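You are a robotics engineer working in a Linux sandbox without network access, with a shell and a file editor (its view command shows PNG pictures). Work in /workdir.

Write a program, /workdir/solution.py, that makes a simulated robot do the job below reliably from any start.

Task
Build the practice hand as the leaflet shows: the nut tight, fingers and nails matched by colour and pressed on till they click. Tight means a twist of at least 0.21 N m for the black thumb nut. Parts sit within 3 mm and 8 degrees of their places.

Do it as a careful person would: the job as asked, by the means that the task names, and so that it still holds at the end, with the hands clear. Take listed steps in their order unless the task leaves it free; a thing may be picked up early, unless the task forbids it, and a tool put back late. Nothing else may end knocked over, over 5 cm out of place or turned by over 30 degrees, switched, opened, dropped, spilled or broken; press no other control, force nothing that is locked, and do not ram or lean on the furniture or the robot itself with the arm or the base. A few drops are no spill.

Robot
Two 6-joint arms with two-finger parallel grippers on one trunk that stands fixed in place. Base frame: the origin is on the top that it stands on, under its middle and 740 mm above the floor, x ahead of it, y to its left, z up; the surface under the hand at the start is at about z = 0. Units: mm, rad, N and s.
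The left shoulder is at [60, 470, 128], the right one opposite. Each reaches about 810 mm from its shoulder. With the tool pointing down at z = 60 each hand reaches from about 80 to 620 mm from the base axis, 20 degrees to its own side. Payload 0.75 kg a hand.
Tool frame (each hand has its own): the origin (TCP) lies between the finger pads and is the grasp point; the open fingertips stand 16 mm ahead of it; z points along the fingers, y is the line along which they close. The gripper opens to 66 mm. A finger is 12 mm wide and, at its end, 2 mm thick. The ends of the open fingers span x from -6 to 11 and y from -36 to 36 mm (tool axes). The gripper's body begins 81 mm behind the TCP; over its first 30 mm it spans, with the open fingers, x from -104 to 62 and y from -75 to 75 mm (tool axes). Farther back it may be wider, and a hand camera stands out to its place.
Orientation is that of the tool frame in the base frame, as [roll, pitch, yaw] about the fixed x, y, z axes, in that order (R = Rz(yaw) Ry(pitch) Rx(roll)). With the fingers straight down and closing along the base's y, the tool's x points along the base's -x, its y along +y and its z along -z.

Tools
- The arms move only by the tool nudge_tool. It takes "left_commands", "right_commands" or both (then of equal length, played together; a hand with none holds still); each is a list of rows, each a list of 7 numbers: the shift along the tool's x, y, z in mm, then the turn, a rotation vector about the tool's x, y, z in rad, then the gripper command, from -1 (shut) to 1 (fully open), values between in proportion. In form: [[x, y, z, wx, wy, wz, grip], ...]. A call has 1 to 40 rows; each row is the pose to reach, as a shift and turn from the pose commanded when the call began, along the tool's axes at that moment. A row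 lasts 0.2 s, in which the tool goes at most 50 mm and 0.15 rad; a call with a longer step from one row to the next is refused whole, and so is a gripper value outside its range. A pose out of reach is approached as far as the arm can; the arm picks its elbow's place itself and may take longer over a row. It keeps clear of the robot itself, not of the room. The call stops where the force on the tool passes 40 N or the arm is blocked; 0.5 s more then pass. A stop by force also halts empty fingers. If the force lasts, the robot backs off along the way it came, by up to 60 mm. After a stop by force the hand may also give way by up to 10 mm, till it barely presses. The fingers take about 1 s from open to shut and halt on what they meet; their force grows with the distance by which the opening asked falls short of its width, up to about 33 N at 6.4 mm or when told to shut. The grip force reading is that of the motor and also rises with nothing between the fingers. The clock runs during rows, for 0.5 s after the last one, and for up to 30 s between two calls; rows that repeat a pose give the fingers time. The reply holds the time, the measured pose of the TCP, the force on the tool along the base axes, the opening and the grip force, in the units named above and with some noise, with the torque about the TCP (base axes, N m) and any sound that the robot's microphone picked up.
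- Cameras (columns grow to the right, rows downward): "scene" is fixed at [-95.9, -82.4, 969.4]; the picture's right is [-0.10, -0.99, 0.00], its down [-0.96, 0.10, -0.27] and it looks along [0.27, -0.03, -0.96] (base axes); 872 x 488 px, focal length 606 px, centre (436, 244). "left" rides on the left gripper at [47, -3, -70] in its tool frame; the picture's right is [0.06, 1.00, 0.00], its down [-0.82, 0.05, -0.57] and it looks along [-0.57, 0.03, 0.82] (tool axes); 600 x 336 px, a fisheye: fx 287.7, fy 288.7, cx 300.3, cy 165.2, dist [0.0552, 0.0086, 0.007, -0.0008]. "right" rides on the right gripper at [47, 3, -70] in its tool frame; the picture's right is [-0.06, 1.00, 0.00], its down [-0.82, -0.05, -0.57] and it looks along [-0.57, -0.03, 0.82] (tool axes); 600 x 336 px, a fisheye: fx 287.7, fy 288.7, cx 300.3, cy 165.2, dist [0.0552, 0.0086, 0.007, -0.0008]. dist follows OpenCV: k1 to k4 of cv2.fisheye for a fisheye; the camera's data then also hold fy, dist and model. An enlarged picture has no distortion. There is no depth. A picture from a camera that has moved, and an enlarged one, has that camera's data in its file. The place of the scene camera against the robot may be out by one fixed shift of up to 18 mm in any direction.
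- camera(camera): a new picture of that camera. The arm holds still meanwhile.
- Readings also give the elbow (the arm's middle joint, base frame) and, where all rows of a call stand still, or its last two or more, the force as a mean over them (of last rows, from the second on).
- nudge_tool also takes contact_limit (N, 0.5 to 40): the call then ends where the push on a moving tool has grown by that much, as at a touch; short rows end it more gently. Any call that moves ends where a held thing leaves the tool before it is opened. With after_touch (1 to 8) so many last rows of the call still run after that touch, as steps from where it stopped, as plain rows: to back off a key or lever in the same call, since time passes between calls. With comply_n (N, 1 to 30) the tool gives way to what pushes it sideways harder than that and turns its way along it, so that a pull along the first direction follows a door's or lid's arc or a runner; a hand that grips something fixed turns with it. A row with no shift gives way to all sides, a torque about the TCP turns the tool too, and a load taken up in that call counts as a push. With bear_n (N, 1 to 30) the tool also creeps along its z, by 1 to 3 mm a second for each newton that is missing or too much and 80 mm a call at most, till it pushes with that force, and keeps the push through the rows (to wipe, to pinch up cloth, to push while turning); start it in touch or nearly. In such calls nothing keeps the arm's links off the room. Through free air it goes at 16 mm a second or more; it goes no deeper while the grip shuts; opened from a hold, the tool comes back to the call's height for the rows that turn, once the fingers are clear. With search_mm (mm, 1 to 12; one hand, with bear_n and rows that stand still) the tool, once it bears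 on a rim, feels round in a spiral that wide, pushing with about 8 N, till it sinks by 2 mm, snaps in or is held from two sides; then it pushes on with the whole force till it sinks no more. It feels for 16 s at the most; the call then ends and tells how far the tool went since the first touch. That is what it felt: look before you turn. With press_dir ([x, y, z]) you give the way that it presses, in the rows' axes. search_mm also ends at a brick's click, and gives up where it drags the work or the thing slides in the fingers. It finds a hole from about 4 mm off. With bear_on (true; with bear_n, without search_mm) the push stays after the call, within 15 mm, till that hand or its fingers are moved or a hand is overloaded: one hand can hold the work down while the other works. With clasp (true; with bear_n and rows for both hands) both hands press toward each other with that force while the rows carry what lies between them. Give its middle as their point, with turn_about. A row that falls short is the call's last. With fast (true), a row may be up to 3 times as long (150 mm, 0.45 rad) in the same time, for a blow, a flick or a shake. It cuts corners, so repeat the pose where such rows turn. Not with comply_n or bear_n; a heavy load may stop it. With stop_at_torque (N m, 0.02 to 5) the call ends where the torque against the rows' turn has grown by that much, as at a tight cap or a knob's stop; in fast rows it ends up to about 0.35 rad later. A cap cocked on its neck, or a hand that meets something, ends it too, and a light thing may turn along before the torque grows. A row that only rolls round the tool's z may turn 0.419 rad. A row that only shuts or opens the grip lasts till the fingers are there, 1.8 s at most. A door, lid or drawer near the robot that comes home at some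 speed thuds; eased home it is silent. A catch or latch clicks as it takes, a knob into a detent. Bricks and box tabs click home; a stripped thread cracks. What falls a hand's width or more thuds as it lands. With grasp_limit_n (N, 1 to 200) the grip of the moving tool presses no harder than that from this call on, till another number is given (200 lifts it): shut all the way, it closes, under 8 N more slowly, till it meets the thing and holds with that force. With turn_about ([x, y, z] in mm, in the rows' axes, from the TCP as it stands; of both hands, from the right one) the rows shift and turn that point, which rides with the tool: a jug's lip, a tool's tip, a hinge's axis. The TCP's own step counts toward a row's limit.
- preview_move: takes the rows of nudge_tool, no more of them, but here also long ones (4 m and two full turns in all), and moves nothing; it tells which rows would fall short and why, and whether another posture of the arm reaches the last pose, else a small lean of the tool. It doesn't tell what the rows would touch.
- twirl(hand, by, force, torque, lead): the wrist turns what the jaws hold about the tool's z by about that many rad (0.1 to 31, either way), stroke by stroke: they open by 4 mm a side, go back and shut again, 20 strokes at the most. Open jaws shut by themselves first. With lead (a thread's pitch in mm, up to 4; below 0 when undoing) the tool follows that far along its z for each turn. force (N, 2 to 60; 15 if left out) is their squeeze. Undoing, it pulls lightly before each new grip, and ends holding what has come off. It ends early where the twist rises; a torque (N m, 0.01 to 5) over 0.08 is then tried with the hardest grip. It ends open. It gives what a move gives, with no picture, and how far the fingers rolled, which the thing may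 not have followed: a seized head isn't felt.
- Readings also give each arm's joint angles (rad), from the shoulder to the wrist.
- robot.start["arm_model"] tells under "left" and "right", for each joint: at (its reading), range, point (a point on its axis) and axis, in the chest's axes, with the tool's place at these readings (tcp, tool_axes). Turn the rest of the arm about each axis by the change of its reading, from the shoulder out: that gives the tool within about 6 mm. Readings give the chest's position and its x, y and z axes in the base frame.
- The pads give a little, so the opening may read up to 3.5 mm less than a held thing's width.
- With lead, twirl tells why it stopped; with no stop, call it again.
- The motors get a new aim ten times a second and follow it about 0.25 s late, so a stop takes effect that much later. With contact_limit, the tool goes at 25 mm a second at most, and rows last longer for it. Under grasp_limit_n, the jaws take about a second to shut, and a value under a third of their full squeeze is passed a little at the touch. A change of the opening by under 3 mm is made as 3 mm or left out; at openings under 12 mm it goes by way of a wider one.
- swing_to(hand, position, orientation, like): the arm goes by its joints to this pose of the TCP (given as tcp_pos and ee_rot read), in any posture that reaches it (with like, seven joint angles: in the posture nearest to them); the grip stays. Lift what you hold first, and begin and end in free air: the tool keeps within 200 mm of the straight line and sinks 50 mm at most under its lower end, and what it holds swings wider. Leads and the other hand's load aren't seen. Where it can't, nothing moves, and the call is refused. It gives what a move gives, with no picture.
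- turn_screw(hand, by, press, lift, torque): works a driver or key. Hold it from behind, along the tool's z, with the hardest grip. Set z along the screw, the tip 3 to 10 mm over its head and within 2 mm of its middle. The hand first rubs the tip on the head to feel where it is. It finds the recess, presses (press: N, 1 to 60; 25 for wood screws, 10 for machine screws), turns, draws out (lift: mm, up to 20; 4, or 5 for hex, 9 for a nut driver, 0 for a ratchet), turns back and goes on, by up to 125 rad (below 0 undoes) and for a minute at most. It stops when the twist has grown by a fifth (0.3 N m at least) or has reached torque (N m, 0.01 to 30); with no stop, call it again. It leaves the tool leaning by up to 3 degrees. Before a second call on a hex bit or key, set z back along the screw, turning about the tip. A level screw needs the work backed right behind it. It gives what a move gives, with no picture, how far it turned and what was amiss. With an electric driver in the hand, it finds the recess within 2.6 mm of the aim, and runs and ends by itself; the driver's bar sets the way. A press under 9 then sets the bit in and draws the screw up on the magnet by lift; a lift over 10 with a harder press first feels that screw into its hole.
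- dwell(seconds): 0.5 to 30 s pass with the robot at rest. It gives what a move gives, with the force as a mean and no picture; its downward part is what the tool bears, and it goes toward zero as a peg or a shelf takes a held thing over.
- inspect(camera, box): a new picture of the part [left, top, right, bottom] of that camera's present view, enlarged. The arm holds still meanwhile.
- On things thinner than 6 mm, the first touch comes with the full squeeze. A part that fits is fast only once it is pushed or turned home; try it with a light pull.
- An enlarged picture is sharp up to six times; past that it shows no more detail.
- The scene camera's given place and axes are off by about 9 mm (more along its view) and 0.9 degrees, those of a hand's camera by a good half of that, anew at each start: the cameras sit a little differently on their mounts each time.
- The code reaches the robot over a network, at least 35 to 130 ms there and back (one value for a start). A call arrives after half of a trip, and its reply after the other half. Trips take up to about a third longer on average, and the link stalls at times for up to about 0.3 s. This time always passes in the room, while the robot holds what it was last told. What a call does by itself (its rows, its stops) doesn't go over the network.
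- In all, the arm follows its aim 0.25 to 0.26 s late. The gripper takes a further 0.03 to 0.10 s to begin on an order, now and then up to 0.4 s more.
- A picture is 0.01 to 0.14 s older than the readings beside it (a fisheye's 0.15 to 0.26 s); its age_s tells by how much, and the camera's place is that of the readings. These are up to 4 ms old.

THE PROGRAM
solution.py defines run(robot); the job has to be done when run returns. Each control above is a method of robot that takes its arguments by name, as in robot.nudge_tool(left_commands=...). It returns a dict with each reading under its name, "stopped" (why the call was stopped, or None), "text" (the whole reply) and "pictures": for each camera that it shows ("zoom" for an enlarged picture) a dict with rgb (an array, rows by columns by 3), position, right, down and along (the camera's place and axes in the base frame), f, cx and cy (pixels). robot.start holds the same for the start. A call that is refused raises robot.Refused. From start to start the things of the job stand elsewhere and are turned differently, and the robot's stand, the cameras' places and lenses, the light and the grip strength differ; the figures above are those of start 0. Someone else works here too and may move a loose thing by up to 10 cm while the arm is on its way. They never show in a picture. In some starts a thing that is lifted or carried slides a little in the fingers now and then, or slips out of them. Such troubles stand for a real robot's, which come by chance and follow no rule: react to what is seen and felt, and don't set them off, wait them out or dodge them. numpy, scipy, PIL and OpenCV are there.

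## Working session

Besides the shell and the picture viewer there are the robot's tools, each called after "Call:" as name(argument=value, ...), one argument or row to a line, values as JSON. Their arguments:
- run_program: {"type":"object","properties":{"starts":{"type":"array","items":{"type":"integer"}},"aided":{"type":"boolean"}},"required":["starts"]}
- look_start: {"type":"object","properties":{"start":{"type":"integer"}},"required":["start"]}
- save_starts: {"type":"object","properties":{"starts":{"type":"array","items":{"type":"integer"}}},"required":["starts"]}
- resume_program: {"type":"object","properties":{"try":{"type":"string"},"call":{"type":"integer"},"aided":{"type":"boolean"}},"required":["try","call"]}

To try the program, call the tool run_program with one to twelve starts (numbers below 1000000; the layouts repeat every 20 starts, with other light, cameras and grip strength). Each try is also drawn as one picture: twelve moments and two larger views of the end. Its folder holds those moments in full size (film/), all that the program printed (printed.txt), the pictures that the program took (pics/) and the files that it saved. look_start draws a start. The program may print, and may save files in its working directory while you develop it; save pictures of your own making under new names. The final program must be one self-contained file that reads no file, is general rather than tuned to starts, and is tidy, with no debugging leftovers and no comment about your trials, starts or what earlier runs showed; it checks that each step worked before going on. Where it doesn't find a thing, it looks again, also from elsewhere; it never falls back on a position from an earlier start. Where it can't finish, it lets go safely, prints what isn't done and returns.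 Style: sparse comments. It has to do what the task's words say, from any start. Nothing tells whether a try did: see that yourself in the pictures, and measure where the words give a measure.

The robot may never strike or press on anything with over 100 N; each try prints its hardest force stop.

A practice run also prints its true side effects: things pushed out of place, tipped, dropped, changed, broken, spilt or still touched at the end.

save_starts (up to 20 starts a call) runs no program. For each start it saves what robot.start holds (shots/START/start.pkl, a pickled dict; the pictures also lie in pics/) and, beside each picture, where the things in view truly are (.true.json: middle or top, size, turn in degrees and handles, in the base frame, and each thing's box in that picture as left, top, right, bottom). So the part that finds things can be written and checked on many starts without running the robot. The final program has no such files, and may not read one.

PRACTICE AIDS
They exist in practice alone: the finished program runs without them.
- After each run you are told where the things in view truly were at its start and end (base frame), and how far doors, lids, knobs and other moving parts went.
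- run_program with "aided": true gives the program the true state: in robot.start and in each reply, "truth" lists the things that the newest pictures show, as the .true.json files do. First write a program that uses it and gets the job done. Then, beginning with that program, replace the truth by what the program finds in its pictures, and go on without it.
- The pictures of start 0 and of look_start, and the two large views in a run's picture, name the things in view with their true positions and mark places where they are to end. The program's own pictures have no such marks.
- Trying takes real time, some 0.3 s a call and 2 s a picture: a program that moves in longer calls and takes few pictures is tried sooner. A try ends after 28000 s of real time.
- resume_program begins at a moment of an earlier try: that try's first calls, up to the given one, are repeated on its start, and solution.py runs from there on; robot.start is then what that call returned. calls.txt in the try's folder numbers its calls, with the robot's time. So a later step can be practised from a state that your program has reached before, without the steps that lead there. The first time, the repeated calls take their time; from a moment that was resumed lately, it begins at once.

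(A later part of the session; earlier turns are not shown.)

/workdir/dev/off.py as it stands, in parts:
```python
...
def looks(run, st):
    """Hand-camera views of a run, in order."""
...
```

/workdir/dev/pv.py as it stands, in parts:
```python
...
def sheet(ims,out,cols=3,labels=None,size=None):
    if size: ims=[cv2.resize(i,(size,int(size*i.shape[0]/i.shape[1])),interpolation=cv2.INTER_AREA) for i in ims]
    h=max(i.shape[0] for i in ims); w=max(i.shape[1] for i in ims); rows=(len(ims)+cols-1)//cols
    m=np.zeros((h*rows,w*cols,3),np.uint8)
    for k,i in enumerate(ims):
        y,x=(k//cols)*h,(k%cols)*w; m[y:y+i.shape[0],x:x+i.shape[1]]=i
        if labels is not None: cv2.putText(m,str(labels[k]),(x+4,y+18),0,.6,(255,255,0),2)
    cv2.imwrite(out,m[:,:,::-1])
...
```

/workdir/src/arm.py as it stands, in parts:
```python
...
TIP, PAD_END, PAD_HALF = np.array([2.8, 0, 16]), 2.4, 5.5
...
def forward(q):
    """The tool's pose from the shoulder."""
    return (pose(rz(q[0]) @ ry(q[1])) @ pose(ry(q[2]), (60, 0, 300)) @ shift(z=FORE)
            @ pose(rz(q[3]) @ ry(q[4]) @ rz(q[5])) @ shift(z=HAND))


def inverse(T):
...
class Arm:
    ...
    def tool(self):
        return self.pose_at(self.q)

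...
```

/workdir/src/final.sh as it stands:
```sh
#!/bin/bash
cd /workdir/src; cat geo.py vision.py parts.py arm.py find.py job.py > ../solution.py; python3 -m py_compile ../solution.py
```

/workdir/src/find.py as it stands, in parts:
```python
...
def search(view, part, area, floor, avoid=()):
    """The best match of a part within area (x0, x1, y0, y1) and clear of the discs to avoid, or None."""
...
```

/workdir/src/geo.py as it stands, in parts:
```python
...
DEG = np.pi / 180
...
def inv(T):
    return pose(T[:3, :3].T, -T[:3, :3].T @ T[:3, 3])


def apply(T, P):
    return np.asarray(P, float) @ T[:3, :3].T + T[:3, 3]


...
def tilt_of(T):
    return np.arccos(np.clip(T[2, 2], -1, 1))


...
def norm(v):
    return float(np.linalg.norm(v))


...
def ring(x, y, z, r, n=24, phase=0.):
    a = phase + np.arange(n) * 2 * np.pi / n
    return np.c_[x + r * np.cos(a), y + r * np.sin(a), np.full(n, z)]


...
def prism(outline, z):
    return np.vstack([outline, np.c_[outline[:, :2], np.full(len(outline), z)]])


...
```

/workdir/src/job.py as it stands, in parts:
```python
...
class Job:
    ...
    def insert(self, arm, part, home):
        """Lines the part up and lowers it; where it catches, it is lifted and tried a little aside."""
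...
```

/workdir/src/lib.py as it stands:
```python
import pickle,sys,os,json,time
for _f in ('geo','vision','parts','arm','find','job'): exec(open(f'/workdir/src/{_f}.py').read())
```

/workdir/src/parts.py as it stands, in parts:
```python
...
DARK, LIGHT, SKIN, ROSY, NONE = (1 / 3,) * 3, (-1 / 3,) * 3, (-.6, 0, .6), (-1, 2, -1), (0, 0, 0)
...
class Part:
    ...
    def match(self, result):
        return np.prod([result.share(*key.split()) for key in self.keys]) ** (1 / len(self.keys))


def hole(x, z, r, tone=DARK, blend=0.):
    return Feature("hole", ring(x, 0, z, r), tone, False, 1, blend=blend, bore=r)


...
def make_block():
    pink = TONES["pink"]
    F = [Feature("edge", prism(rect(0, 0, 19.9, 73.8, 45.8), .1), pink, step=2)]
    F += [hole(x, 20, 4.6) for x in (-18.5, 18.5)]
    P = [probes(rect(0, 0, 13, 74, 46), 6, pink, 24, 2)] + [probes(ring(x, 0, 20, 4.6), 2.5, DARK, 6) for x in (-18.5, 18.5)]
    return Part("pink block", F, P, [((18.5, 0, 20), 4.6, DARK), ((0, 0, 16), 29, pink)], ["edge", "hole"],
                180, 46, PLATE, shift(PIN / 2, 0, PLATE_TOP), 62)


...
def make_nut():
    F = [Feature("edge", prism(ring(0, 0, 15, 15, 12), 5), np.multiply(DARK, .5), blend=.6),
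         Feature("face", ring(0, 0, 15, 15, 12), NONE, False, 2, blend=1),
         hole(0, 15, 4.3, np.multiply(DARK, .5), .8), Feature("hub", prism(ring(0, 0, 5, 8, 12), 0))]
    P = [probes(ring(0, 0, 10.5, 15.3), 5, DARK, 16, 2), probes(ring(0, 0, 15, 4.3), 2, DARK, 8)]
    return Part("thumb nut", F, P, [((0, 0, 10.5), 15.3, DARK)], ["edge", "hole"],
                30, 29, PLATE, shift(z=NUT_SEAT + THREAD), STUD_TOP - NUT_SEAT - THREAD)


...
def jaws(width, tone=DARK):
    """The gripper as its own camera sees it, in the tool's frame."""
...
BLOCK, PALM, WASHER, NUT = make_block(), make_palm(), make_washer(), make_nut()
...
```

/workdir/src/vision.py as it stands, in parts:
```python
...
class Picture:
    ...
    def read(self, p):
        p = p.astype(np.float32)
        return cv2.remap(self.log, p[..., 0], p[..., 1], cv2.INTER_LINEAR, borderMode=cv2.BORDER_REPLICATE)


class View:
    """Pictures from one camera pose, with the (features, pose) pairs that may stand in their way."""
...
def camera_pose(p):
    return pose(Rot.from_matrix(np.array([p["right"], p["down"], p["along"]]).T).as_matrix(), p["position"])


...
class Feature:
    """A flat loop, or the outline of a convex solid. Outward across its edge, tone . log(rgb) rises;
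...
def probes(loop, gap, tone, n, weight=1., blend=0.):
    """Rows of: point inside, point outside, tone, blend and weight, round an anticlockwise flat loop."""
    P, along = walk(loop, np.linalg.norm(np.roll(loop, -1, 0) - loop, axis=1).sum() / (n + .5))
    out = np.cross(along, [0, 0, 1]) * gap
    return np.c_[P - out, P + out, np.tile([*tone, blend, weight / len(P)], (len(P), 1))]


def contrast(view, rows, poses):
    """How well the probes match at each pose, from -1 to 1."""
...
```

```bash
cd /workdir; cat dev/bh.py; echo ------; cat dev/nh.py; echo ------; cat dev/off.py; echo -----; cat dev/margins.py; echo ----; cat dev/s68.py; echo ----; cat src/t_seat.py; echo ---; cat src/t_lean.py; nproc
```

```text
exec(open('/workdir/dev/off.py').read())
import re
for run in ('062_start53','062_start68','062_start58','060_start48','062_start67','060_start79','062_start62'):
    V,S=looks(run,f'{run}/st_pink_block.pkl')
    V=[v for v in V if v['call']>S['n']][:2]
    T=S['at']['pink block']
    for v in V:
        x,y,_=apply(T,BLOCK.middle)
        r=search(v['view'],BLOCK,(x-60,x+60,y-60,y+60),8) or search(v['view'],BLOCK,(x-60,x+60,y-60,y+60),0)
        if not r: print(run,'none'); continue
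        T=r.T
        Sx=sample_edges(v['view'],BLOCK.features,T,.4); m,st,gr,seen=find_edges(v['view'],Sx,T,.8)
        e=-((apply(T,Sx[:,:3])-v['view'].cam[:3,3])*m).sum(1)
        print(run,round(BLOCK.match(r),2),'edge',np.median(e[Sx[:,11]==0]).round(2),'grain',np.median(gr).round(2))
        for k in (1,2): print('   ',np.median(e[Sx[:,11]==k]).round(2),(e[Sx[:,11]==k]*100).round().astype(int), 'minst',np.percentile(st[Sx[:,11]==k],[10,50]).round(2))
------
exec(open('/workdir/dev/off.py').read())
import os
for run in ('062_start55','062_start62','062_start58','060_start47','058_start23','058_start38','058_start26','057_start39','062_start67'):
    V,S=looks(run,f'{run}/st_thumb_nut.pkl')
    V=[v for v in V if v['call']>S['n']][:2]
    T=S['at']['thumb nut']
    for v in V:
        x,y,_=apply(T,NUT.middle)
        r=search(v['view'],NUT,(x-30,x+30,y-30,y+30),8)
        if not r: print(run,'none'); continue
        T=r.T
        Sx=sample_edges(v['view'],NUT.features,T,.4); m,st,gr,seen=find_edges(v['view'],Sx,T,.8)
        e=-((apply(T,Sx[:,:3])-v['view'].cam[:3,3])*m).sum(1)
        print(run,round(NUT.match(r),2),'tilt',round(tilt_of(T)/DEG),' '.join(f'{x} {r.count(x)}/{(r.names == x).sum()}' for x in dict.fromkeys(r.names)),'grain',np.median(gr).round(2))
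        for k in (0,2): print('   ',np.median(e[Sx[:,11]==k]).round(2),(e[Sx[:,11]==k]*100).round().astype(int)[::1+(k==0)], 'st',np.percentile(st[Sx[:,11]==k],[10,50,90]).round(2))
------
import pickle,glob,json,sys
exec(open('/workdir/src/lib.py').read())
np.set_printoptions(precision=2, suppress=True, linewidth=200)
ALL=[PLATE,BLOCK,PALM,WASHER,NUT]+FINGERS+NAILS; BY={p.name:p for p in ALL}
def u6(T): return untwist(T)/np.repeat([1,DEG],3)
def looks(run, st):
    """Hand-camera views of a run, in order."""
    L=pickle.load(open(f'/workdir/runs/{run}/log.pkl','rb')); S=pickle.load(open(f'/workdir/runs/{st}','rb'))
    files=sorted((f for f in glob.glob(f'/workdir/runs/{run}/pics/*.png') if not f.split('/')[-1].startswith('000')),key=lambda f:int(f.split('/')[-1].split('_')[0]))
    key=lambda p:(p['f'],p['cx'],p['cy'],tuple(p['position'])); files={key(json.load(open(f[:-3]+'json'))):f for f in files}
    out=[]; prev=None; width={'left':66,'right':66}
    for i,(n,k,r) in enumerate(L):
        if isinstance(r,dict):
            for s in width: width[s]=r.get(s+'_width',width[s])
        if n=='inspect' and k['camera']!='scene':
            p=dict(r['pictures']['zoom']); p['rgb']=cv2.imread(files[key(p)])[:,:,::-1]; A=S['arms'][k['camera']]
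            if prev!=i-1 or out[-1]['side']!=k['camera']:
                q=inverse(inv(A['shoulder'])@camera_pose(p)@inv(A['given_mount'])); tool=A['base']@forward(q+A['offset'])
                out.append(dict(call=i,pics=[],tool=tool,cam=tool@A['mount'],width=width[k['camera']],side=k['camera']))
            out[-1]['pics'].append(p); prev=i
    for o in out: o['view']=View([Picture(p) for p in o['pics']],o['cam'],[(jaws(o['width'],None),o['tool'])])
    return out,S
def resid(view,feats,T):
    """Mean outward offset (mm) of the found edges, by feature name."""
    S=sample_edges(view,feats,T,.4); m,st,gr,seen=find_edges(view,S,T,.5)
    e=-((apply(T,S[:,:3])-view.cam[:3,3])*m).sum(1); ok=seen&(st>.06); names=np.array([f.name for f in feats])[S[:,11].astype(int)]
    return {str(n):round(float(np.median(e[ok&(names==n)])),2) for n in dict.fromkeys(names) if (ok&(names==n)).sum()>4}
def surveys(run):
    """Scene views of a run: lists of consecutive scene pictures."""
    L=pickle.load(open(f'/workdir/runs/{run}/log.pkl','rb')); S=pickle.load(open(f'/workdir/runs/{run}/st_end.pkl','rb'))
    files=sorted((f for f in glob.glob(f'/workdir/runs/{run}/pics/*.png') if not f.split('/')[-1].startswith('000')),key=lambda f:int(f.split('/')[-1].split('_')[0]))
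    key=lambda p:(p['f'],p['cx'],p['cy'],tuple(p['position'])); F={}
    for f in files: F.setdefault(key(json.load(open(f[:-3]+'json'))),[]).append(f)
    out=[]; prev=None
    for i,(n,k,r) in enumerate(L):
        if n=='inspect' and k['camera']=='scene':
            p=dict(r['pictures']['zoom']); p['file']=F[key(p)].pop(0); p['rgb']=cv2.imread(p['file'])[:,:,::-1]
            if prev!=i-1: out.append([])
            out[-1].append(p); prev=i
    return [(View([Picture(p) for p in ps],S['scene_cam']),ps) for ps in out if len(ps)==4]
-----
import glob,re,numpy as np,collections,sys
K={'block':['edge','hole'],'palm':['hole','peg'],'washer':['edge','hole'],'nut':['edge','hole'],'finger':['dot slot','edge'],'nail':['edge']}
P=collections.defaultdict(list);Sr=collections.defaultdict(list);H=collections.defaultdict(list)
for f in sorted(sum((glob.glob(g+'/notes.txt') for g in sys.argv[1:]),[])):
    L=[l for l in open(f) if not re.match(r'\s+(grip|#|sink)',l)]
    for i,l in enumerate(L[:-1]):
        m=re.match(r'\s+ov\d+ ([a-z ]+) ([\d.]+) d \[.*?\] (.*)',l)
        if m and m[1]!='asm':
            k=m[1].split()[-1]
            c={a:(int(b),int(d)) for a,b,d in re.findall(r'(\w+) (\d+)/(\d+)',m[3])}
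            if k not in K: continue
            mt=np.prod([sum(c.get(x,(0,0))[0] for x in key.split())/max(sum(c.get(x,(0,0))[1] for x in key.split()),6) for key in K[k]])**(1/len(K[k]))
            if 'search' in L[i-1]:
                P[k].append((round(mt,2),f.split('/')[0]))
                s=re.search(r'\), [-\d.]+, [-\d.]+, -?\d+, ([\d.]+)',L[i-1])
                if s: Sr[k].append((float(s[1]),f.split('/')[0]))
            elif L[i+1].startswith('picked'): H[k].append((float(m[2]),f.split('/')[0]))
for n,D in (('pick',P),('search',Sr),('inhand',H)):
    for k,v in D.items():
        v.sort(); print(n,k,len(v),'median',v[len(v)//2][0],' '.join(f'{a}@{b[:3]}_{b[9:]}' for a,b in v[:9]))
----
exec(open('/workdir/dev/off.py').read())
run='062_start68'
V,S=looks(run,f'{run}/st_washer.pkl')
built={BY[k]:v for k,v in S['built'].items()}
feats=[f.moved(T) for p,T in built.items() for f in p.features]
plate=S['at']['plate']; spot=np.array([0,0,80.])
for v in V:
    if v['call']>200 and v['call']<335 and len(v['pics'])>1:
        print(v['call'],v['side'],apply(v['tool'],TIP))
        for sg in ((2,2,1.5,.4,.4,.6),(7,7,2,.4,.4,3),(5,5,4,1.5,1.5,2)):
            r=refind(v['view'],feats,plate,sg,spot,gap=1.5 if sg[0]==2 else 4)
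            print('    ',round(r.share(),2),u6(inv(plate@shift(*spot))@r.T@shift(*spot)),' '.join(f'{x} {r.count(x)}/{(r.names == x).sum()}' for x in dict.fromkeys(r.names)))
        rp=refind(v['view'],PALM.features,r.T@built[PALM],(1,1,2,2,2,2),(0,0,22))
        print('     palm',round(rp.share(),2),u6(inv(r.T@built[PALM])@rp.T))
----
def test(robot):
    job = restore(robot, '/workdir/runs/060_start41/st_washer.pkl')
    a = job.left; a.take(robot.start); a.aim = a.q + a.slack.mean(0); a.adrift = True; a.grip = -1.; a.squeeze = 15
    a.held = inv(down(0, 0, .5, np.pi, -25 * DEG)); job.busy = a
    real = job.fetch
    def once(part):
        job.fetch = real
        raise Slip('test')
    job.fetch = once
    print(job.put_on(WASHER), u6(job.built[WASHER]))
    job.todo.remove(WASHER)
    print(job.put_on(NUT), u6(job.built[NUT]))
    job.finish()
---
def test(robot):
    job = restore(robot, '/workdir/runs/058_start28/st_washer.pkl')
    a = job.left; a.take(robot.start); a.aim = a.q + a.slack.mean(0); a.adrift = True; a.grip = 34 / 33 - 1; a.squeeze = 15
    job.dropped.add(WASHER); job.at[WASHER] = job.at[PLATE] @ shift(z=77)
    print(job.put_on(WASHER))
    job.finish()
2
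```

```bash
cd /workdir/src; python3 - <<'E'
s=open('parts.py').read()
s=s.replace('''def hole(x, z, r, tone=DARK, blend=0.):
    return Feature("hole", ring(x, 0, z, r), tone, False, 1, blend=blend, bore=r)''','''def hole(x, z, r, tone=DARK, blend=0., sigma=.08):
    return Feature("hole", ring(x, 0, z, r), tone, False, 1, sigma, blend=blend, bore=r)''')
s=s.replace("F += [hole(x, 20, 4.6) for x in (-18.5, 18.5)]","F += [hole(x, 20, 4.8, sigma=.13) for x in (-18.5, 18.5)]")
s=s.replace("[probes(ring(x, 0, 20, 4.6), 2.5, DARK, 6) for x in (-18.5, 18.5)]","[probes(ring(x, 0, 20, 4.8), 2.5, DARK, 6) for x in (-18.5, 18.5)]")
s=s.replace("[((18.5, 0, 20), 4.6, DARK)","[((18.5, 0, 20), 4.8, DARK)")
open('parts.py','w').write(s)
E
cd ../runs; python3 ../dev/bh.py | grep start; python3 ../dev/nh.py | grep start; python3 ../dev/margins.py '05[78]_*' '06[02]_*'
```

```text
062_start53 1.0 edge 0.01 grain 0.18
062_start53 1.0 edge 0.0 grain 0.14
062_start68 1.0 edge 0.01 grain 0.17
062_start68 1.0 edge -0.0 grain 0.13
062_start58 1.0 edge 0.01 grain 0.17
062_start58 1.0 edge 0.0 grain 0.13
060_start48 1.0 edge 0.01 grain 0.17
060_start48 1.0 edge -0.0 grain 0.13
062_start67 1.0 edge 0.01 grain 0.17
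062_start67 1.0 edge 0.01 grain 0.14
060_start79 1.0 edge 0.0 grain 0.17
060_start79 1.0 edge 0.0 grain 0.14
062_start62 1.0 edge 0.01 grain 0.19
062_start62 1.0 edge 0.0 grain 0.13
062_start55 0.64 tilt 6 edge 42/75 face 23/46 hole 19/26 grain 0.1
062_start55 0.77 tilt 0 edge 48/62 face 44/46 hole 20/26 grain 0.06
062_start62 0.65 tilt 0 edge 30/62 face 26/46 hole 23/26 grain 0.09
062_start62 0.74 tilt 0 edge 35/62 face 36/46 hole 25/26 grain 0.06
062_start58 0.95 tilt 20 edge 67/75 face 39/46 hole 26/26 grain 0.1
062_start58 0.89 tilt 32 edge 59/75 face 38/46 hole 26/26 grain 0.06
060_start47 0.65 tilt 0 edge 32/62 face 23/46 hole 21/26 grain 0.1
060_start47 0.8 tilt 0 edge 40/62 face 30/46 hole 26/26 grain 0.06
058_start23 0.62 tilt 0 edge 26/62 face 32/46 hole 24/26 grain 0.1
058_start23 0.68 tilt 0 edge 29/62 face 26/46 hole 26/26 grain 0.06
058_start38 0.89 tilt 27 edge 59/75 face 33/46 hole 26/26 grain 0.1
058_start38 0.71 tilt 35 edge 38/75 face 28/46 hole 26/26 grain 0.06
058_start26 0.78 tilt 0 edge 39/62 face 36/46 hole 25/26 grain 0.09
058_start26 0.61 tilt 0 edge 52/75 face 45/46 hole 14/26 grain 0.06
057_start39 0.6 tilt 0 edge 28/62 face 23/46 hole 21/26 grain 0.1
057_start39 0.67 tilt 0 edge 29/62 face 33/46 hole 25/26 grain 0.06
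062_start67 0.78 tilt 0 edge 39/62 face 27/46 hole 25/26 grain 0.1
062_start67 0.74 tilt 0 edge 35/62 face 40/46 hole 25/26 grain 0.06
pick block 59 median 0.83 0.42@062_53 0.42@062_53 0.44@062_53 0.44@062_53 0.48@062_53 0.48@062_53 0.5@062_53 0.5@062_53 0.58@062_53
pick palm 49 median 0.95 0.11@057_33 0.92@057_25 0.92@060_79 0.93@058_59 0.93@062_54 0.94@057_33 0.94@060_44 0.94@060_51 0.94@062_52
pick washer 81 median 1.0 0.0@060_41 0.0@060_41 0.0@060_41 0.0@060_41 0.0@060_41 0.0@060_41 0.0@060_41 0.0@060_41 0.0@060_41
pick nut 46 median 0.77 0.41@058_38 0.55@058_26 0.65@058_49 0.67@057_39 0.68@058_23 0.69@062_58 0.7@057_22 0.7@057_33 0.7@060_51
pick finger 352 median 0.91 0.0@057_56 0.0@057_56 0.0@060_45 0.0@060_45 0.0@062_62 0.07@060_45 0.13@058_23 0.17@060_45 0.19@058_23
pick nail 228 median 0.98 0.76@057_25 0.82@057_24 0.9@057_39 0.91@057_39 0.92@057_39 0.92@057_39 0.94@057_39 0.94@058_34 0.94@058_59
search block 59 median 0.91 0.61@062_53 0.61@062_53 0.61@062_53 0.61@062_53 0.69@058_28 0.73@057_24 0.73@058_59 0.76@062_53 0.76@062_68
search palm 49 median 0.98 0.88@057_33 0.9@057_33 0.9@058_34 0.94@062_57 0.96@057_56 0.96@060_41 0.97@057_24 0.97@057_30 0.97@057_37
search washer 76 median 1.0 0.77@060_41 0.85@062_55 0.87@057_22 0.88@060_40 0.88@060_41 0.88@062_57 0.88@062_68 0.88@062_68 0.89@057_20
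search nut 46 median 0.75 0.6@057_39 0.61@057_36 0.61@058_23 0.62@062_55 0.63@057_33 0.63@058_69 0.65@062_62 0.66@058_34 0.66@060_47
search finger 338 median 0.96 0.46@058_23 0.46@058_23 0.46@058_23 0.46@058_23 0.47@058_23 0.47@058_23 0.48@058_23 0.48@058_23 0.48@058_23
search nail 228 median 0.99 0.78@057_56 0.79@057_25 0.79@060_46 0.8@058_59 0.81@060_43 0.82@060_40 0.85@057_35 0.86@057_24 0.86@057_37
inhand block 49 median 0.94 0.79@057_30 0.83@058_59 0.84@058_28 0.84@062_68 0.85@060_48 0.87@060_50 0.88@057_22 0.88@062_63 0.89@058_23
inhand palm 47 median 0.74 0.48@057_35 0.5@060_44 0.51@060_48 0.52@057_24 0.52@058_27 0.52@058_28 0.54@062_55 0.54@062_67 0.56@058_26
inhand washer 50 median 1.0 0.86@060_47 0.86@062_68 0.94@062_68 1.0@057_20 1.0@057_22 1.0@057_24 1.0@057_25 1.0@057_30 1.0@057_33
inhand nut 44 median 0.82 0.73@062_58 0.75@057_33 0.76@060_50 0.76@060_51 0.77@062_67 0.78@057_36 0.78@058_69 0.78@060_40 0.78@060_46
inhand finger 216 median 0.93 0.67@058_38 0.73@062_58 0.77@058_34 0.77@060_45 0.77@062_62 0.78@057_22 0.78@060_42 0.78@060_44 0.81@060_51
inhand nail 228 median 0.94 0.85@057_24 0.86@058_31 0.87@058_59 0.87@058_69 0.88@057_39 0.88@058_27 0.88@058_31 0.88@058_49 0.88@058_49
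```

```bash
cd /workdir/runs; cat > ../dev/nfp.py <<'E'
exec(open('/workdir/dev/off.py').read())
import sys
# best nut match in views where the nut is not
for run in sys.argv[1:]:
    V,S=looks(run,f'{run}/st_thumb_nut.pkl')
    T=S['at']['thumb nut']; nx,ny,_=apply(T,NUT.middle)
    out=[]
    for v in V[8:40:3]:
        x,y,z=apply(v['tool'],TIP)
        for fl in (8,18):
            r=search(v['view'],NUT,(x-70,x+70,y-70,y+70),fl)
            if r:
                p=apply(r.T,NUT.middle); out.append((round(NUT.match(r),2),int(norm(p[:2]-[nx,ny])),v['call']))
    print(run,out)
E
(python3 ../dev/nfp.py 062_start55 057_start39 & python3 ../dev/nfp.py 062_start62 058_start23; wait); grep -h "search thumb nut" 06*/notes.txt | awk '{print $1}' | sort | uniq -c | sort -rn | head -3; grep "search thumb nut" 05[78]*/notes.txt 06[02]*/notes.txt | grep -E "ov- " | sed 's/.*search thumb nut//' | awk '{print $2, $(NF-1)}' | sort | uniq -c | head -50
```

```text
062_start62 [(np.float64(0.74), 1, 226), (np.float64(0.74), 1, 226)]
058_start23 [(np.float64(0.47), 171, 167), (np.float64(0.61), 1, 196), (np.float64(0.62), 1, 196)]
     26 ov-
      4 ov35
      4 ov33
      2 8 0.46,
      1 8 0.59,
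      1 8 0.75,
      2 8 0.78,
      2 8 0.8,
      3 8 0.81,
      2 8 0.82,
      3 8 0.83,
      2 8 0.84,
      5 8 0.85,
      2 8 0.86,
      2 8 0.87,
      2 8 0.88,
      2 8 0.89,
      3 8 0.9,
      3 8 0.91,
      1 8 0.92,
      2 8 0.93,
      1 8 0.94,
      1 8 0.95,
      1 8 0.97,
      1 8 0.99,
      4 8 1.0,
      2 8 8
```

```bash
cd /workdir/runs; for r in 057_start39 058_start23 062_start55 057_start36 058_start38 058_start26; do echo $r; grep -E "search thumb nut|ov[0-9]+ thumb nut" $r/notes.txt | head -5; done; cat ../dev/ov.py
```

```text
057_start39
  ov- search thumb nut floor 8 (array([155.74, 109.62,  20.15]), 5.1, 0.1, 0, 0.89, False)
  ov28 search thumb nut floor 13 (array([157.33, 110.93,  15.85]), 5.1, 0.0, 0, 0.6, False)
  ov29 thumb nut 0.65 d [ 0.32 -0.12  0.08  0.   -0.    0.01] edge 29/62 face 33/46 hole 25/26
  ov30 thumb nut 0.79 d [ 0.1  -0.1  -0.    0.07 -0.03  0.38] edge 30/45 face 26/33 hole 26/26
  ov31 thumb nut 0.82 d [ 0.01  0.01 -0.01  0.18 -0.27  0.01] edge 36/45 face 27/33 hole 22/26
058_start23
  ov- search thumb nut floor 8 (array([158.39,  99.18,  18.9 ]), -1.0, 0.1, 0, 0.86, False)
  ov28 search thumb nut floor 11 (array([159.88,  99.59,  16.34]), -0.7, 0.0, 0, 0.61, False)
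  ov29 thumb nut 0.60 d [-0.08 -0.05 -0.   -0.01 -0.01  0.18] edge 29/62 face 26/46 hole 26/26
  ov30 thumb nut 0.81 d [ 0.14 -0.19  0.52 -0.62  0.11  0.12] edge 34/47 face 28/35 hole 26/26
  ov31 thumb nut 0.83 d [-0.07  0.07  0.    0.65  0.64  0.06] edge 36/47 face 31/35 hole 23/26
062_start55
  ov- search thumb nut floor 8 (array([176.62, 103.06,  20.06]), 1.2, 0.1, 0, 0.85, False)
  ov33 search thumb nut floor 13 (array([178.38, 103.1 ,  15.89]), 0.5, 5.8, 3, 0.59, False)
  ov34 search thumb nut floor 8 (array([179.67, 102.81,  16.68]), 1.1, 6.6, -1, 0.62, False)
  ov35 thumb nut 0.87 d [-0.39 -0.57 -0.44  0.02  0.09 -0.41] edge 52/62 face 45/46 hole 20/26
  ov36 thumb nut 0.95 d [-0.5   0.13 -0.06  0.94  4.95  0.63] edge 40/44 face 31/32 hole 26/26
057_start36
  ov- search thumb nut floor 8 (array([157.42, 103.85,  20.04]), -0.5, 0.0, 0, 0.84, False)
  ov28 search thumb nut floor 13 (array([158.72, 104.16,  16.68]), -0.0, 0.0, 0, 0.61, False)
  ov29 thumb nut 0.81 d [ 0.24 -0.43 -0.63 -0.01 -0.02 -0.12] edge 43/62 face 39/46 hole 26/26
  ov30 thumb nut 0.78 d [ 0.16 -0.18  0.47 -0.33 -0.27 -0.14] edge 30/44 face 24/32 hole 26/26
  ov31 thumb nut 1.00 d [ 0.01 -0.02 -0.05 -0.18 -0.11 -0.03] edge 44/44 face 32/32 hole 26/26
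058_start38
  ov- search thumb nut floor 8 (array([113.11,  64.  ,  14.94]), 0.0, 38.0, -1, 0.87, False)
  ov41 search thumb nut floor 7 (array([114.6 ,  66.49,   9.64]), 1.6, 26.7, 7, 0.88, False)
  ov42 thumb nut 0.40 d [-0.25 -0.39 -0.45 -0.01 -0.04  1.21] edge 27/62 face 17/46 hole 10/26
  ov43 search thumb nut floor 2 (array([114.72,  65.45,  11.92]), 29.8, 37.9, -21, 0.88, False)
  ov44 thumb nut 0.82 d [ 0.35 -0.04 -1.09 -0.02 -0.   -0.08] edge 40/62 face 46/46 hole 24/26
058_start26
  ov- search thumb nut floor 8 (array([180.25, 110.14,  13.01]), 0.9, 0.1, 0, 0.93, False)
  ov56 search thumb nut floor 6 (array([178.08, 106.85,  16.45]), -0.4, 8.7, -8, 0.78, False)
  ov57 thumb nut 0.82 d [-0.49 -0.12 -0.92  0.12 -0.15 -0.59] edge 55/62 face 46/46 hole 9/26
  ov58 search thumb nut floor 9 (array([177.81, 107.59,  16.14]), -0.9, 0.5, 0, 0.86, False)
  ov59 thumb nut 0.87 d [ 0.68  0.21  0.48  0.02  0.   -0.02] edge 46/62 face 44/46 hole 26/26
import sys,glob,cv2,numpy as np
sys.path.insert(0,'/workdir/dev'); from pv import sheet
ims=[];lab=[]
for a in sys.argv[2].split(','):
    n,*k=a.split(':'); f=glob.glob(f'{sys.argv[1]}/ov/{int(n):03d}_*')[0]; im=cv2.imread(f)[:,:,::-1]
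    for j in (map(int,k) if k else range(im.shape[1]//600)): ims.append(im[:,600*j:600*j+600]); lab.append(f'{n}:{j}')
sheet(ims,'/workdir/v/a.png',int(sys.argv[3]) if len(sys.argv)>3 else 3,lab,int(sys.argv[4]) if len(sys.argv)>4 else 450)
```

```bash
cd /workdir/runs; python3 - <<'E'
import glob,cv2,sys
sys.path.insert(0,'/workdir/dev'); from pv import sheet
ims=[];lab=[]
for r,n in (('057_start39',28),('057_start39',29),('058_start23',28),('058_start23',29),('062_start55',34),('057_start36',28)):
    f=glob.glob(f'{r}/ov/{n:03d}_*')[0]; im=cv2.imread(f)[:,:600,::-1]; ims.append(im); lab.append(f'{r}:{n}')
sheet(ims,'/workdir/v/a.png',3,lab,500)
E
```

```text
(no output)
```

View /workdir/v/a.png

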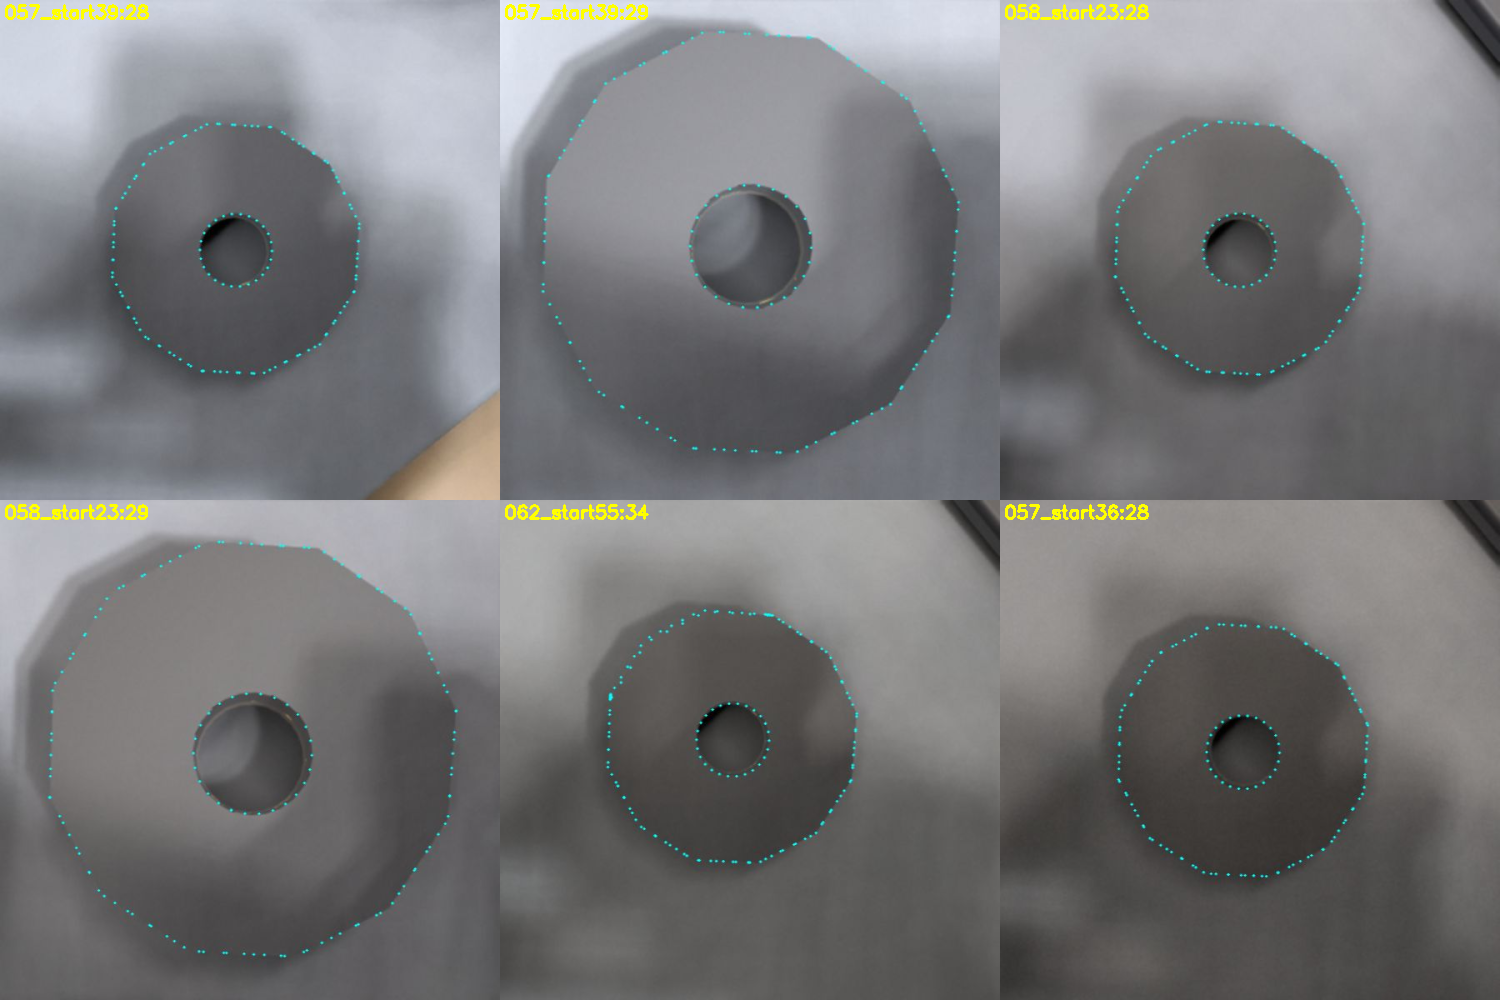

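```bash
cd /workdir/runs; cat > ../dev/nfp.py <<'E'
exec(open('/workdir/dev/off.py').read())
import sys
def gain(g):
    NUT.features[0].tone=np.multiply(DARK,.5*g); NUT.features[0].blend=.6*g; NUT.features[1].blend=g
    NUT.features[2].tone=np.multiply(DARK,.5*g); NUT.features[2].blend=.8*g
for run in sys.argv[1:]:
    V,S=looks(run,f'{run}/st_thumb_nut.pkl')
    T=S['at']['thumb nut']; nx,ny,_=apply(T,NUT.middle)
    for g in (1,1.5,2):
        gain(g); out=[]; tr=[]
        for v in [v for v in V if v['call']>S['n']][:2]:
            r=search(v['view'],NUT,(nx-30,nx+30,ny-30,ny+30),8); tr.append(r and (float(round(NUT.match(r),2)),int(tilt_of(r.T)/DEG)))
        for v in [v for v in V if v['call']<S['n']][8::3]:
            x,y,z=apply(v['tool'],TIP)
            r=search(v['view'],NUT,(x-70,x+70,y-70,y+70),8)
            if r:
                p=apply(r.T,NUT.middle); out.append((float(round(NUT.match(r),2)),int(norm(p[:2]-[nx,ny])),v['call']))
        print(run,g,'true',tr,'other',out,flush=True)
E
python3 ../dev/nfp.py 062_start55 057_start39 057_start36 > /tmp/a.txt 2>&1 & python3 ../dev/nfp.py 062_start62 058_start23 058_start38 > /tmp/b.txt 2>&1; wait; cat /tmp/a.txt /tmp/b.txt
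```

```text
062_start55 1 true [(0.64, 5), (0.77, 0)] other []
062_start55 1.5 true [(0.7, 0), (0.82, 0)] other [(0.45, 164, 104)]
062_start55 2 true [(0.77, 0), (0.84, 0)] other [(0.5, 164, 104), (0.47, 181, 204)]
062_start62 1 true [(0.65, 0), (0.74, 0)] other []
062_start62 1.5 true [(0.73, 0), (0.79, 0)] other []
062_start62 2 true [(0.77, 0), (0.81, 0)] other []bash: 16722 Killed                     python3 ../dev/nfp.py 062_start62 058_start23 058_start38 > /tmp/b.txt 2>&1
bash: 16721 Killed                     python3 ../dev/nfp.py 062_start55 057_start39 057_start36 > /tmp/a.txt 2>&1
```

```bash
cd /workdir/src; python3 - <<'E'
s=open('parts.py').read()
old=s[s.index('    F = [Feature("edge", prism(ring(0, 0, 15, 15, 12), 5)'):s.index('    P = [probes(ring(0, 0, 10.5, 15.3)')]
new='''    F = [Feature("edge", prism(ring(0, 0, 15, 15, 12), 5), np.multiply(DARK, .8), blend=1.1),
         Feature("face", ring(0, 0, 15, 15, 12), NONE, False, 2, blend=1.7),
         hole(0, 15, 4.3, np.multiply(DARK, .8), 1.2), Feature("hub", prism(ring(0, 0, 5, 8, 12), 0))]
'''
s=s.replace(old,new); open('parts.py','w').write(s)
E
cd ../runs; sed -i 's/for g in (1,1.5,2):/for g in (0,):/; s/gain(g); out/out/' ../dev/nfp.py; for r in 057_start39 057_start36 058_start23 058_start38 058_start26 062_start55; do python3 ../dev/nfp.py $r; done 2>&1; free -m
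```

```text
057_start39 0 true [None, (0.73, 0)] other []
057_start36 0 true [None, (0.85, 0)] other [(0.48, 178, 54), (0.46, 83, 157)]
058_start23 0 true [(0.65, 0), (0.75, 0)] other []
058_start38 0 true [(0.89, 26), (0.88, 37)] other [(0.46, 235, 107), (0.52, 224, 122), (0.51, 281, 145), (0.54, 222, 219)]
058_start26 0 true [(0.84, 0), (0.7, 0)] other [(0.86, 2, 46), (0.59, 157, 146), (0.51, 171, 170)]
062_start55 0 true [(0.71, 0), (0.83, 0)] other [(0.46, 146, 104)]
               total        used        free      shared  buff/cache   available
Mem:            3984         418        2550          13        1259        3565
Swap:              0           0           0
```

```bash
cd /workdir/runs; cat > ../dev/ncache.py <<'E'
exec(open('/workdir/dev/off.py').read())
import os
def looks2(run, st, want):
    L=pickle.load(open(f'{run}/log.pkl','rb')); S=pickle.load(open(st,'rb'))
    files=sorted((f for f in glob.glob(f'{run}/pics/*.png') if not f.split('/')[-1].startswith('000')),key=lambda f:int(f.split('/')[-1].split('_')[0]))
    key=lambda p:(p['f'],p['cx'],p['cy'],tuple(p['position'])); files={key(json.load(open(f[:-3]+'json'))):f for f in files}
    out=[]; prev=None; width={'left':66,'right':66}
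    for i,(n,k,r) in enumerate(L):
        if isinstance(r,dict):
            for s in width: width[s]=r.get(s+'_width',width[s])
        if n=='inspect' and k['camera']!='scene':
            p=dict(r['pictures']['zoom']); p['file']=os.path.abspath(files[key(p)]); A=S['arms'][k['camera']]
            if prev!=i-1 or out[-1]['side']!=k['camera']:
                q=inverse(inv(A['shoulder'])@camera_pose(p)@inv(A['given_mount'])); tool=A['base']@forward(q+A['offset'])
                out.append(dict(call=i,pics=[],tool=tool,cam=tool@A['mount'],width=width[k['camera']],side=k['camera'],run=run))
            out[-1]['pics'].append(p); prev=i
    return out,S
C=[]
for run in sorted(glob.glob('05[78]_*')+glob.glob('06[02]_*')):
    if not os.path.exists(f'{run}/st_thumb_nut.pkl'): continue
    V,S=looks2(run,f'{run}/st_thumb_nut.pkl',0)
    if 'thumb nut' not in S['at']: continue
    C.append(dict(run=run,T=S['at']['thumb nut'],true=[v for v in V if v['call']>S['n']][:2],other=[v for v in V if v['call']<S['n']][10:]))
pickle.dump(C,open('/tmp/nc.pkl','wb')); print(len(C))
E
python3 ../dev/ncache.py
cat > ../dev/nt.py <<'E'
exec(open('/workdir/dev/off.py').read())
C=pickle.load(open('/tmp/nc.pkl','rb'))
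def mk(o): return View([Picture(dict(p,rgb=cv2.imread(p['file'])[:,:,::-1])) for p in o['pics']],o['cam'],[(jaws(o['width'],None),o['tool'])])
g,bl,hm=map(float,sys.argv[1:4])
NUT.features[0].tone=np.multiply(DARK,.5*g); NUT.features[0].blend=.6*g; NUT.features[1].blend=g
NUT.features[2].tone=np.multiply(DARK,.5*g); NUT.features[2].blend=.8*g
if bl: NUT.probes=np.vstack([probes(ring(0, 0, 10.5, 15.3), 5, DARK, 16, 2), probes(ring(0, 0, 15, 4.3), 2, DARK, 8), probes(ring(0, 0, 15, 14.8), 1.2, NONE, 12, bl, blend=2)])
if hm: NUT.marks=NUT.marks+[((0,0,15),4.3,DARK)]
tr=[];fp=[]
for n,c in enumerate(C):
    nx,ny,z=apply(c['T'],NUT.middle); v=mk(c['true'][0]); r_=NUT.size+14
    for fl in (z-7.5,8):
        r=search(v,NUT,(nx-r_,nx+r_,ny-r_,ny+r_),fl)
        tr.append((float(round(NUT.match(r),2)) if r else 0,c['run'][9:],r and float(round(contrast(v,NUT.probes,r.T[None])[0],2))))
    o=c['other'][(n*5)%len(c['other'])]; x,y,z=apply(o['tool'],TIP)
    r=search(mk(o),NUT,(x-70,x+70,y-70,y+70),8)
    if r and norm(apply(r.T,NUT.middle)[:2]-[nx,ny])>15: fp.append(float(round(NUT.match(r),2)))
print(sys.argv[1:],'true',sorted(tr,key=lambda t:t[0])[:22],'median',np.median([t[0] for t in tr]),'\nfalse',sorted(fp)[::-1])
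E
(python3 ../dev/nt.py 1 0 0; python3 ../dev/nt.py 1.4 0 1) > /tmp/a.txt 2>&1 &  (python3 ../dev/nt.py 1 0 1;  python3 ../dev/nt.py 1.4 1 1) > /tmp/b.txt 2>&1; wait; cat /tmp/a.txt /tmp/b.txt
```

```text
40
['1', '0', '0'] true [(0, '20', None), (0, '20', None), (0, '33', None), (0, '37', None), (0, '56', None), (0, '56', None), (0, '32', None), (0, '32', None), (0, '34', None), (0, '34', None), (0, '69', None), (0, '57', None), (0, '60', None), (0.6, '39', 0.78), (0.6, '39', 0.78), (0.61, '33', 0.83), (0.61, '36', 0.69), (0.61, '23', 0.68), (0.62, '23', 0.65), (0.63, '36', 0.69), (0.63, '69', 0.69), (0.64, '55', 0.71)] median 0.72 
false [0.48, 0.46]
['1.4', '0', '1'] true [(0, '20', None), (0, '37', None), (0, '56', None), (0, '23', None), (0, '32', None), (0, '55', None), (0, '60', None), (0, '67', None), (0.45, '34', 0.76), (0.46, '34', 0.75), (0.55, '47', 0.75), (0.63, '20', 0.72), (0.63, '33', 0.83), (0.64, '39', 0.79), (0.65, '39', 0.77), (0.65, '23', 0.67), (0.65, '69', 0.7), (0.66, '60', 0.68), (0.67, '69', 0.7), (0.67, '47', 0.74), (0.67, '55', 0.72), (0.68, '52', 0.67)] median 0.76 
false [0.58, 0.5, 0.47, 0.46]
['1', '0', '1'] true [(0, '20', None), (0, '56', None), (0, '34', None), (0, '34', None), (0, '60', None), (0.55, '20', 0.72), (0.61, '36', 0.69), (0.61, '23', 0.68), (0.61, '23', 0.68), (0.63, '39', 0.77), (0.63, '69', 0.69), (0.63, '69', 0.69), (0.64, '25', 0.8), (0.64, '55', 0.72), (0.65, '36', 0.69), (0.65, '62', 0.69), (0.66, '39', 0.78), (0.66, '47', 0.74), (0.66, '47', 0.74), (0.66, '52', 0.67), (0.66, '52', 0.67), (0.67, '42', 0.78)] median 0.73 
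false []
['1.4', '1', '1'] true [(0.59, '33', 0.85), (0.63, '69', 0.71), (0.64, '55', 0.72), (0.65, '33', 0.84), (0.65, '39', 0.76), (0.65, '23', 0.66), (0.65, '69', 0.7), (0.66, '20', 0.73), (0.66, '20', 0.73), (0.67, '39', 0.76), (0.67, '60', 0.7), (0.67, '60', 0.7), (0.68, '52', 0.7), (0.68, '52', 0.7), (0.69, '36', 0.72), (0.7, '36', 0.72), (0.7, '47', 0.74), (0.7, '55', 0.72), (0.71, '46', 0.64), (0.71, '46', 0.65), (0.71, '47', 0.74), (0.71, '62', 0.72)] median 0.77 
false [0.62, 0.6, 0.53, 0.52, 0.46]
```

```bash
cd /workdir/runs; sed -i "s/fp.append(float(round(NUT.match(r),2)))/fp.append((float(round(NUT.match(r),2)),float(round(contrast(mk(o),NUT.probes,r.T[None])[0],2)),int(tilt_of(r.T)\/DEG),c['run'],o['call']))/" ../dev/nt.py; (python3 ../dev/nt.py 1 1 1; python3 ../dev/nt.py 1.4 1 1) > /tmp/a.txt 2>&1 &  (python3 ../dev/nt.py 1.2 1 1;  python3 ../dev/nt.py 1.2 2 1) > /tmp/b.txt 2>&1; wait; cat /tmp/a.txt /tmp/b.txt
```

```text
['1', '1', '1'] true [(0.57, '33', 0.83), (0.6, '20', 0.73), (0.6, '33', 0.82), (0.61, '20', 0.73), (0.61, '23', 0.67), (0.61, '23', 0.67), (0.63, '69', 0.7), (0.63, '55', 0.73), (0.64, '36', 0.72), (0.64, '39', 0.76), (0.64, '39', 0.75), (0.64, '69', 0.71), (0.65, '62', 0.72), (0.66, '34', 0.71), (0.66, '34', 0.71), (0.66, '52', 0.7), (0.66, '52', 0.7), (0.66, '55', 0.71), (0.67, '36', 0.72), (0.67, '60', 0.7), (0.67, '62', 0.72), (0.68, '46', 0.65)] median 0.75 
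false [(0.46, 0.52, 0, '057_start37', 77), (0.45, 0.54, 51, '062_start58', 187)]
['1.4', '1', '1'] true [(0.59, '33', 0.85), (0.63, '69', 0.71), (0.64, '55', 0.72), (0.65, '33', 0.84), (0.65, '39', 0.76), (0.65, '23', 0.66), (0.65, '69', 0.7), (0.66, '20', 0.73), (0.66, '20', 0.73), (0.67, '39', 0.76), (0.67, '60', 0.7), (0.67, '60', 0.7), (0.68, '52', 0.7), (0.68, '52', 0.7), (0.69, '36', 0.72), (0.7, '36', 0.72), (0.7, '47', 0.74), (0.7, '55', 0.72), (0.71, '46', 0.64), (0.71, '46', 0.65), (0.71, '47', 0.74), (0.71, '62', 0.72)] median 0.77 
false [(0.62, 0.45, 32, '060_start48', 138), (0.6, 0.58, 35, '058_start32', 120), (0.53, 0.55, 51, '062_start58', 187), (0.52, 0.61, 37, '057_start37', 77), (0.46, 0.56, 45, '058_start34', 51)]
['1.2', '1', '1'] true [(0.59, '33', 0.84), (0.61, '23', 0.67), (0.62, '20', 0.73), (0.62, '23', 0.67), (0.62, '69', 0.71), (0.62, '69', 0.71), (0.63, '20', 0.73), (0.64, '33', 0.84), (0.64, '55', 0.73), (0.65, '36', 0.71), (0.65, '39', 0.76), (0.66, '52', 0.7), (0.67, '34', 0.69), (0.67, '55', 0.72), (0.67, '60', 0.7), (0.67, '60', 0.7), (0.69, '47', 0.74), (0.7, '39', 0.74), (0.7, '46', 0.64), (0.7, '46', 0.65), (0.71, '36', 0.71), (0.71, '34', 0.71)] median 0.76 
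false [(0.5, 0.55, 51, '062_start58', 187), (0.49, 0.56, 42, '057_start37', 77)]
['1.2', '2', '1'] true [(0.62, '23', 0.67), (0.62, '23', 0.67), (0.62, '69', 0.71), (0.63, '20', 0.73), (0.63, '20', 0.73), (0.63, '33', 0.82), (0.63, '33', 0.82), (0.64, '39', 0.75), (0.64, '69', 0.71), (0.65, '36', 0.74), (0.65, '47', 0.74), (0.65, '55', 0.73), (0.66, '34', 0.71), (0.66, '52', 0.72), (0.67, '55', 0.71), (0.67, '60', 0.71), (0.67, '60', 0.71), (0.7, '39', 0.74), (0.7, '46', 0.67), (0.7, '46', 0.67), (0.7, '47', 0.74), (0.71, '25', 0.91)] median 0.76 
false [(0.56, 0.6, 0, '058_start34', 51), (0.47, 0.49, 35, '060_start48', 138), (0.46, 0.62, 0, '057_start37', 77), (0.46, 0.49, 42, '058_start32', 120)]
```

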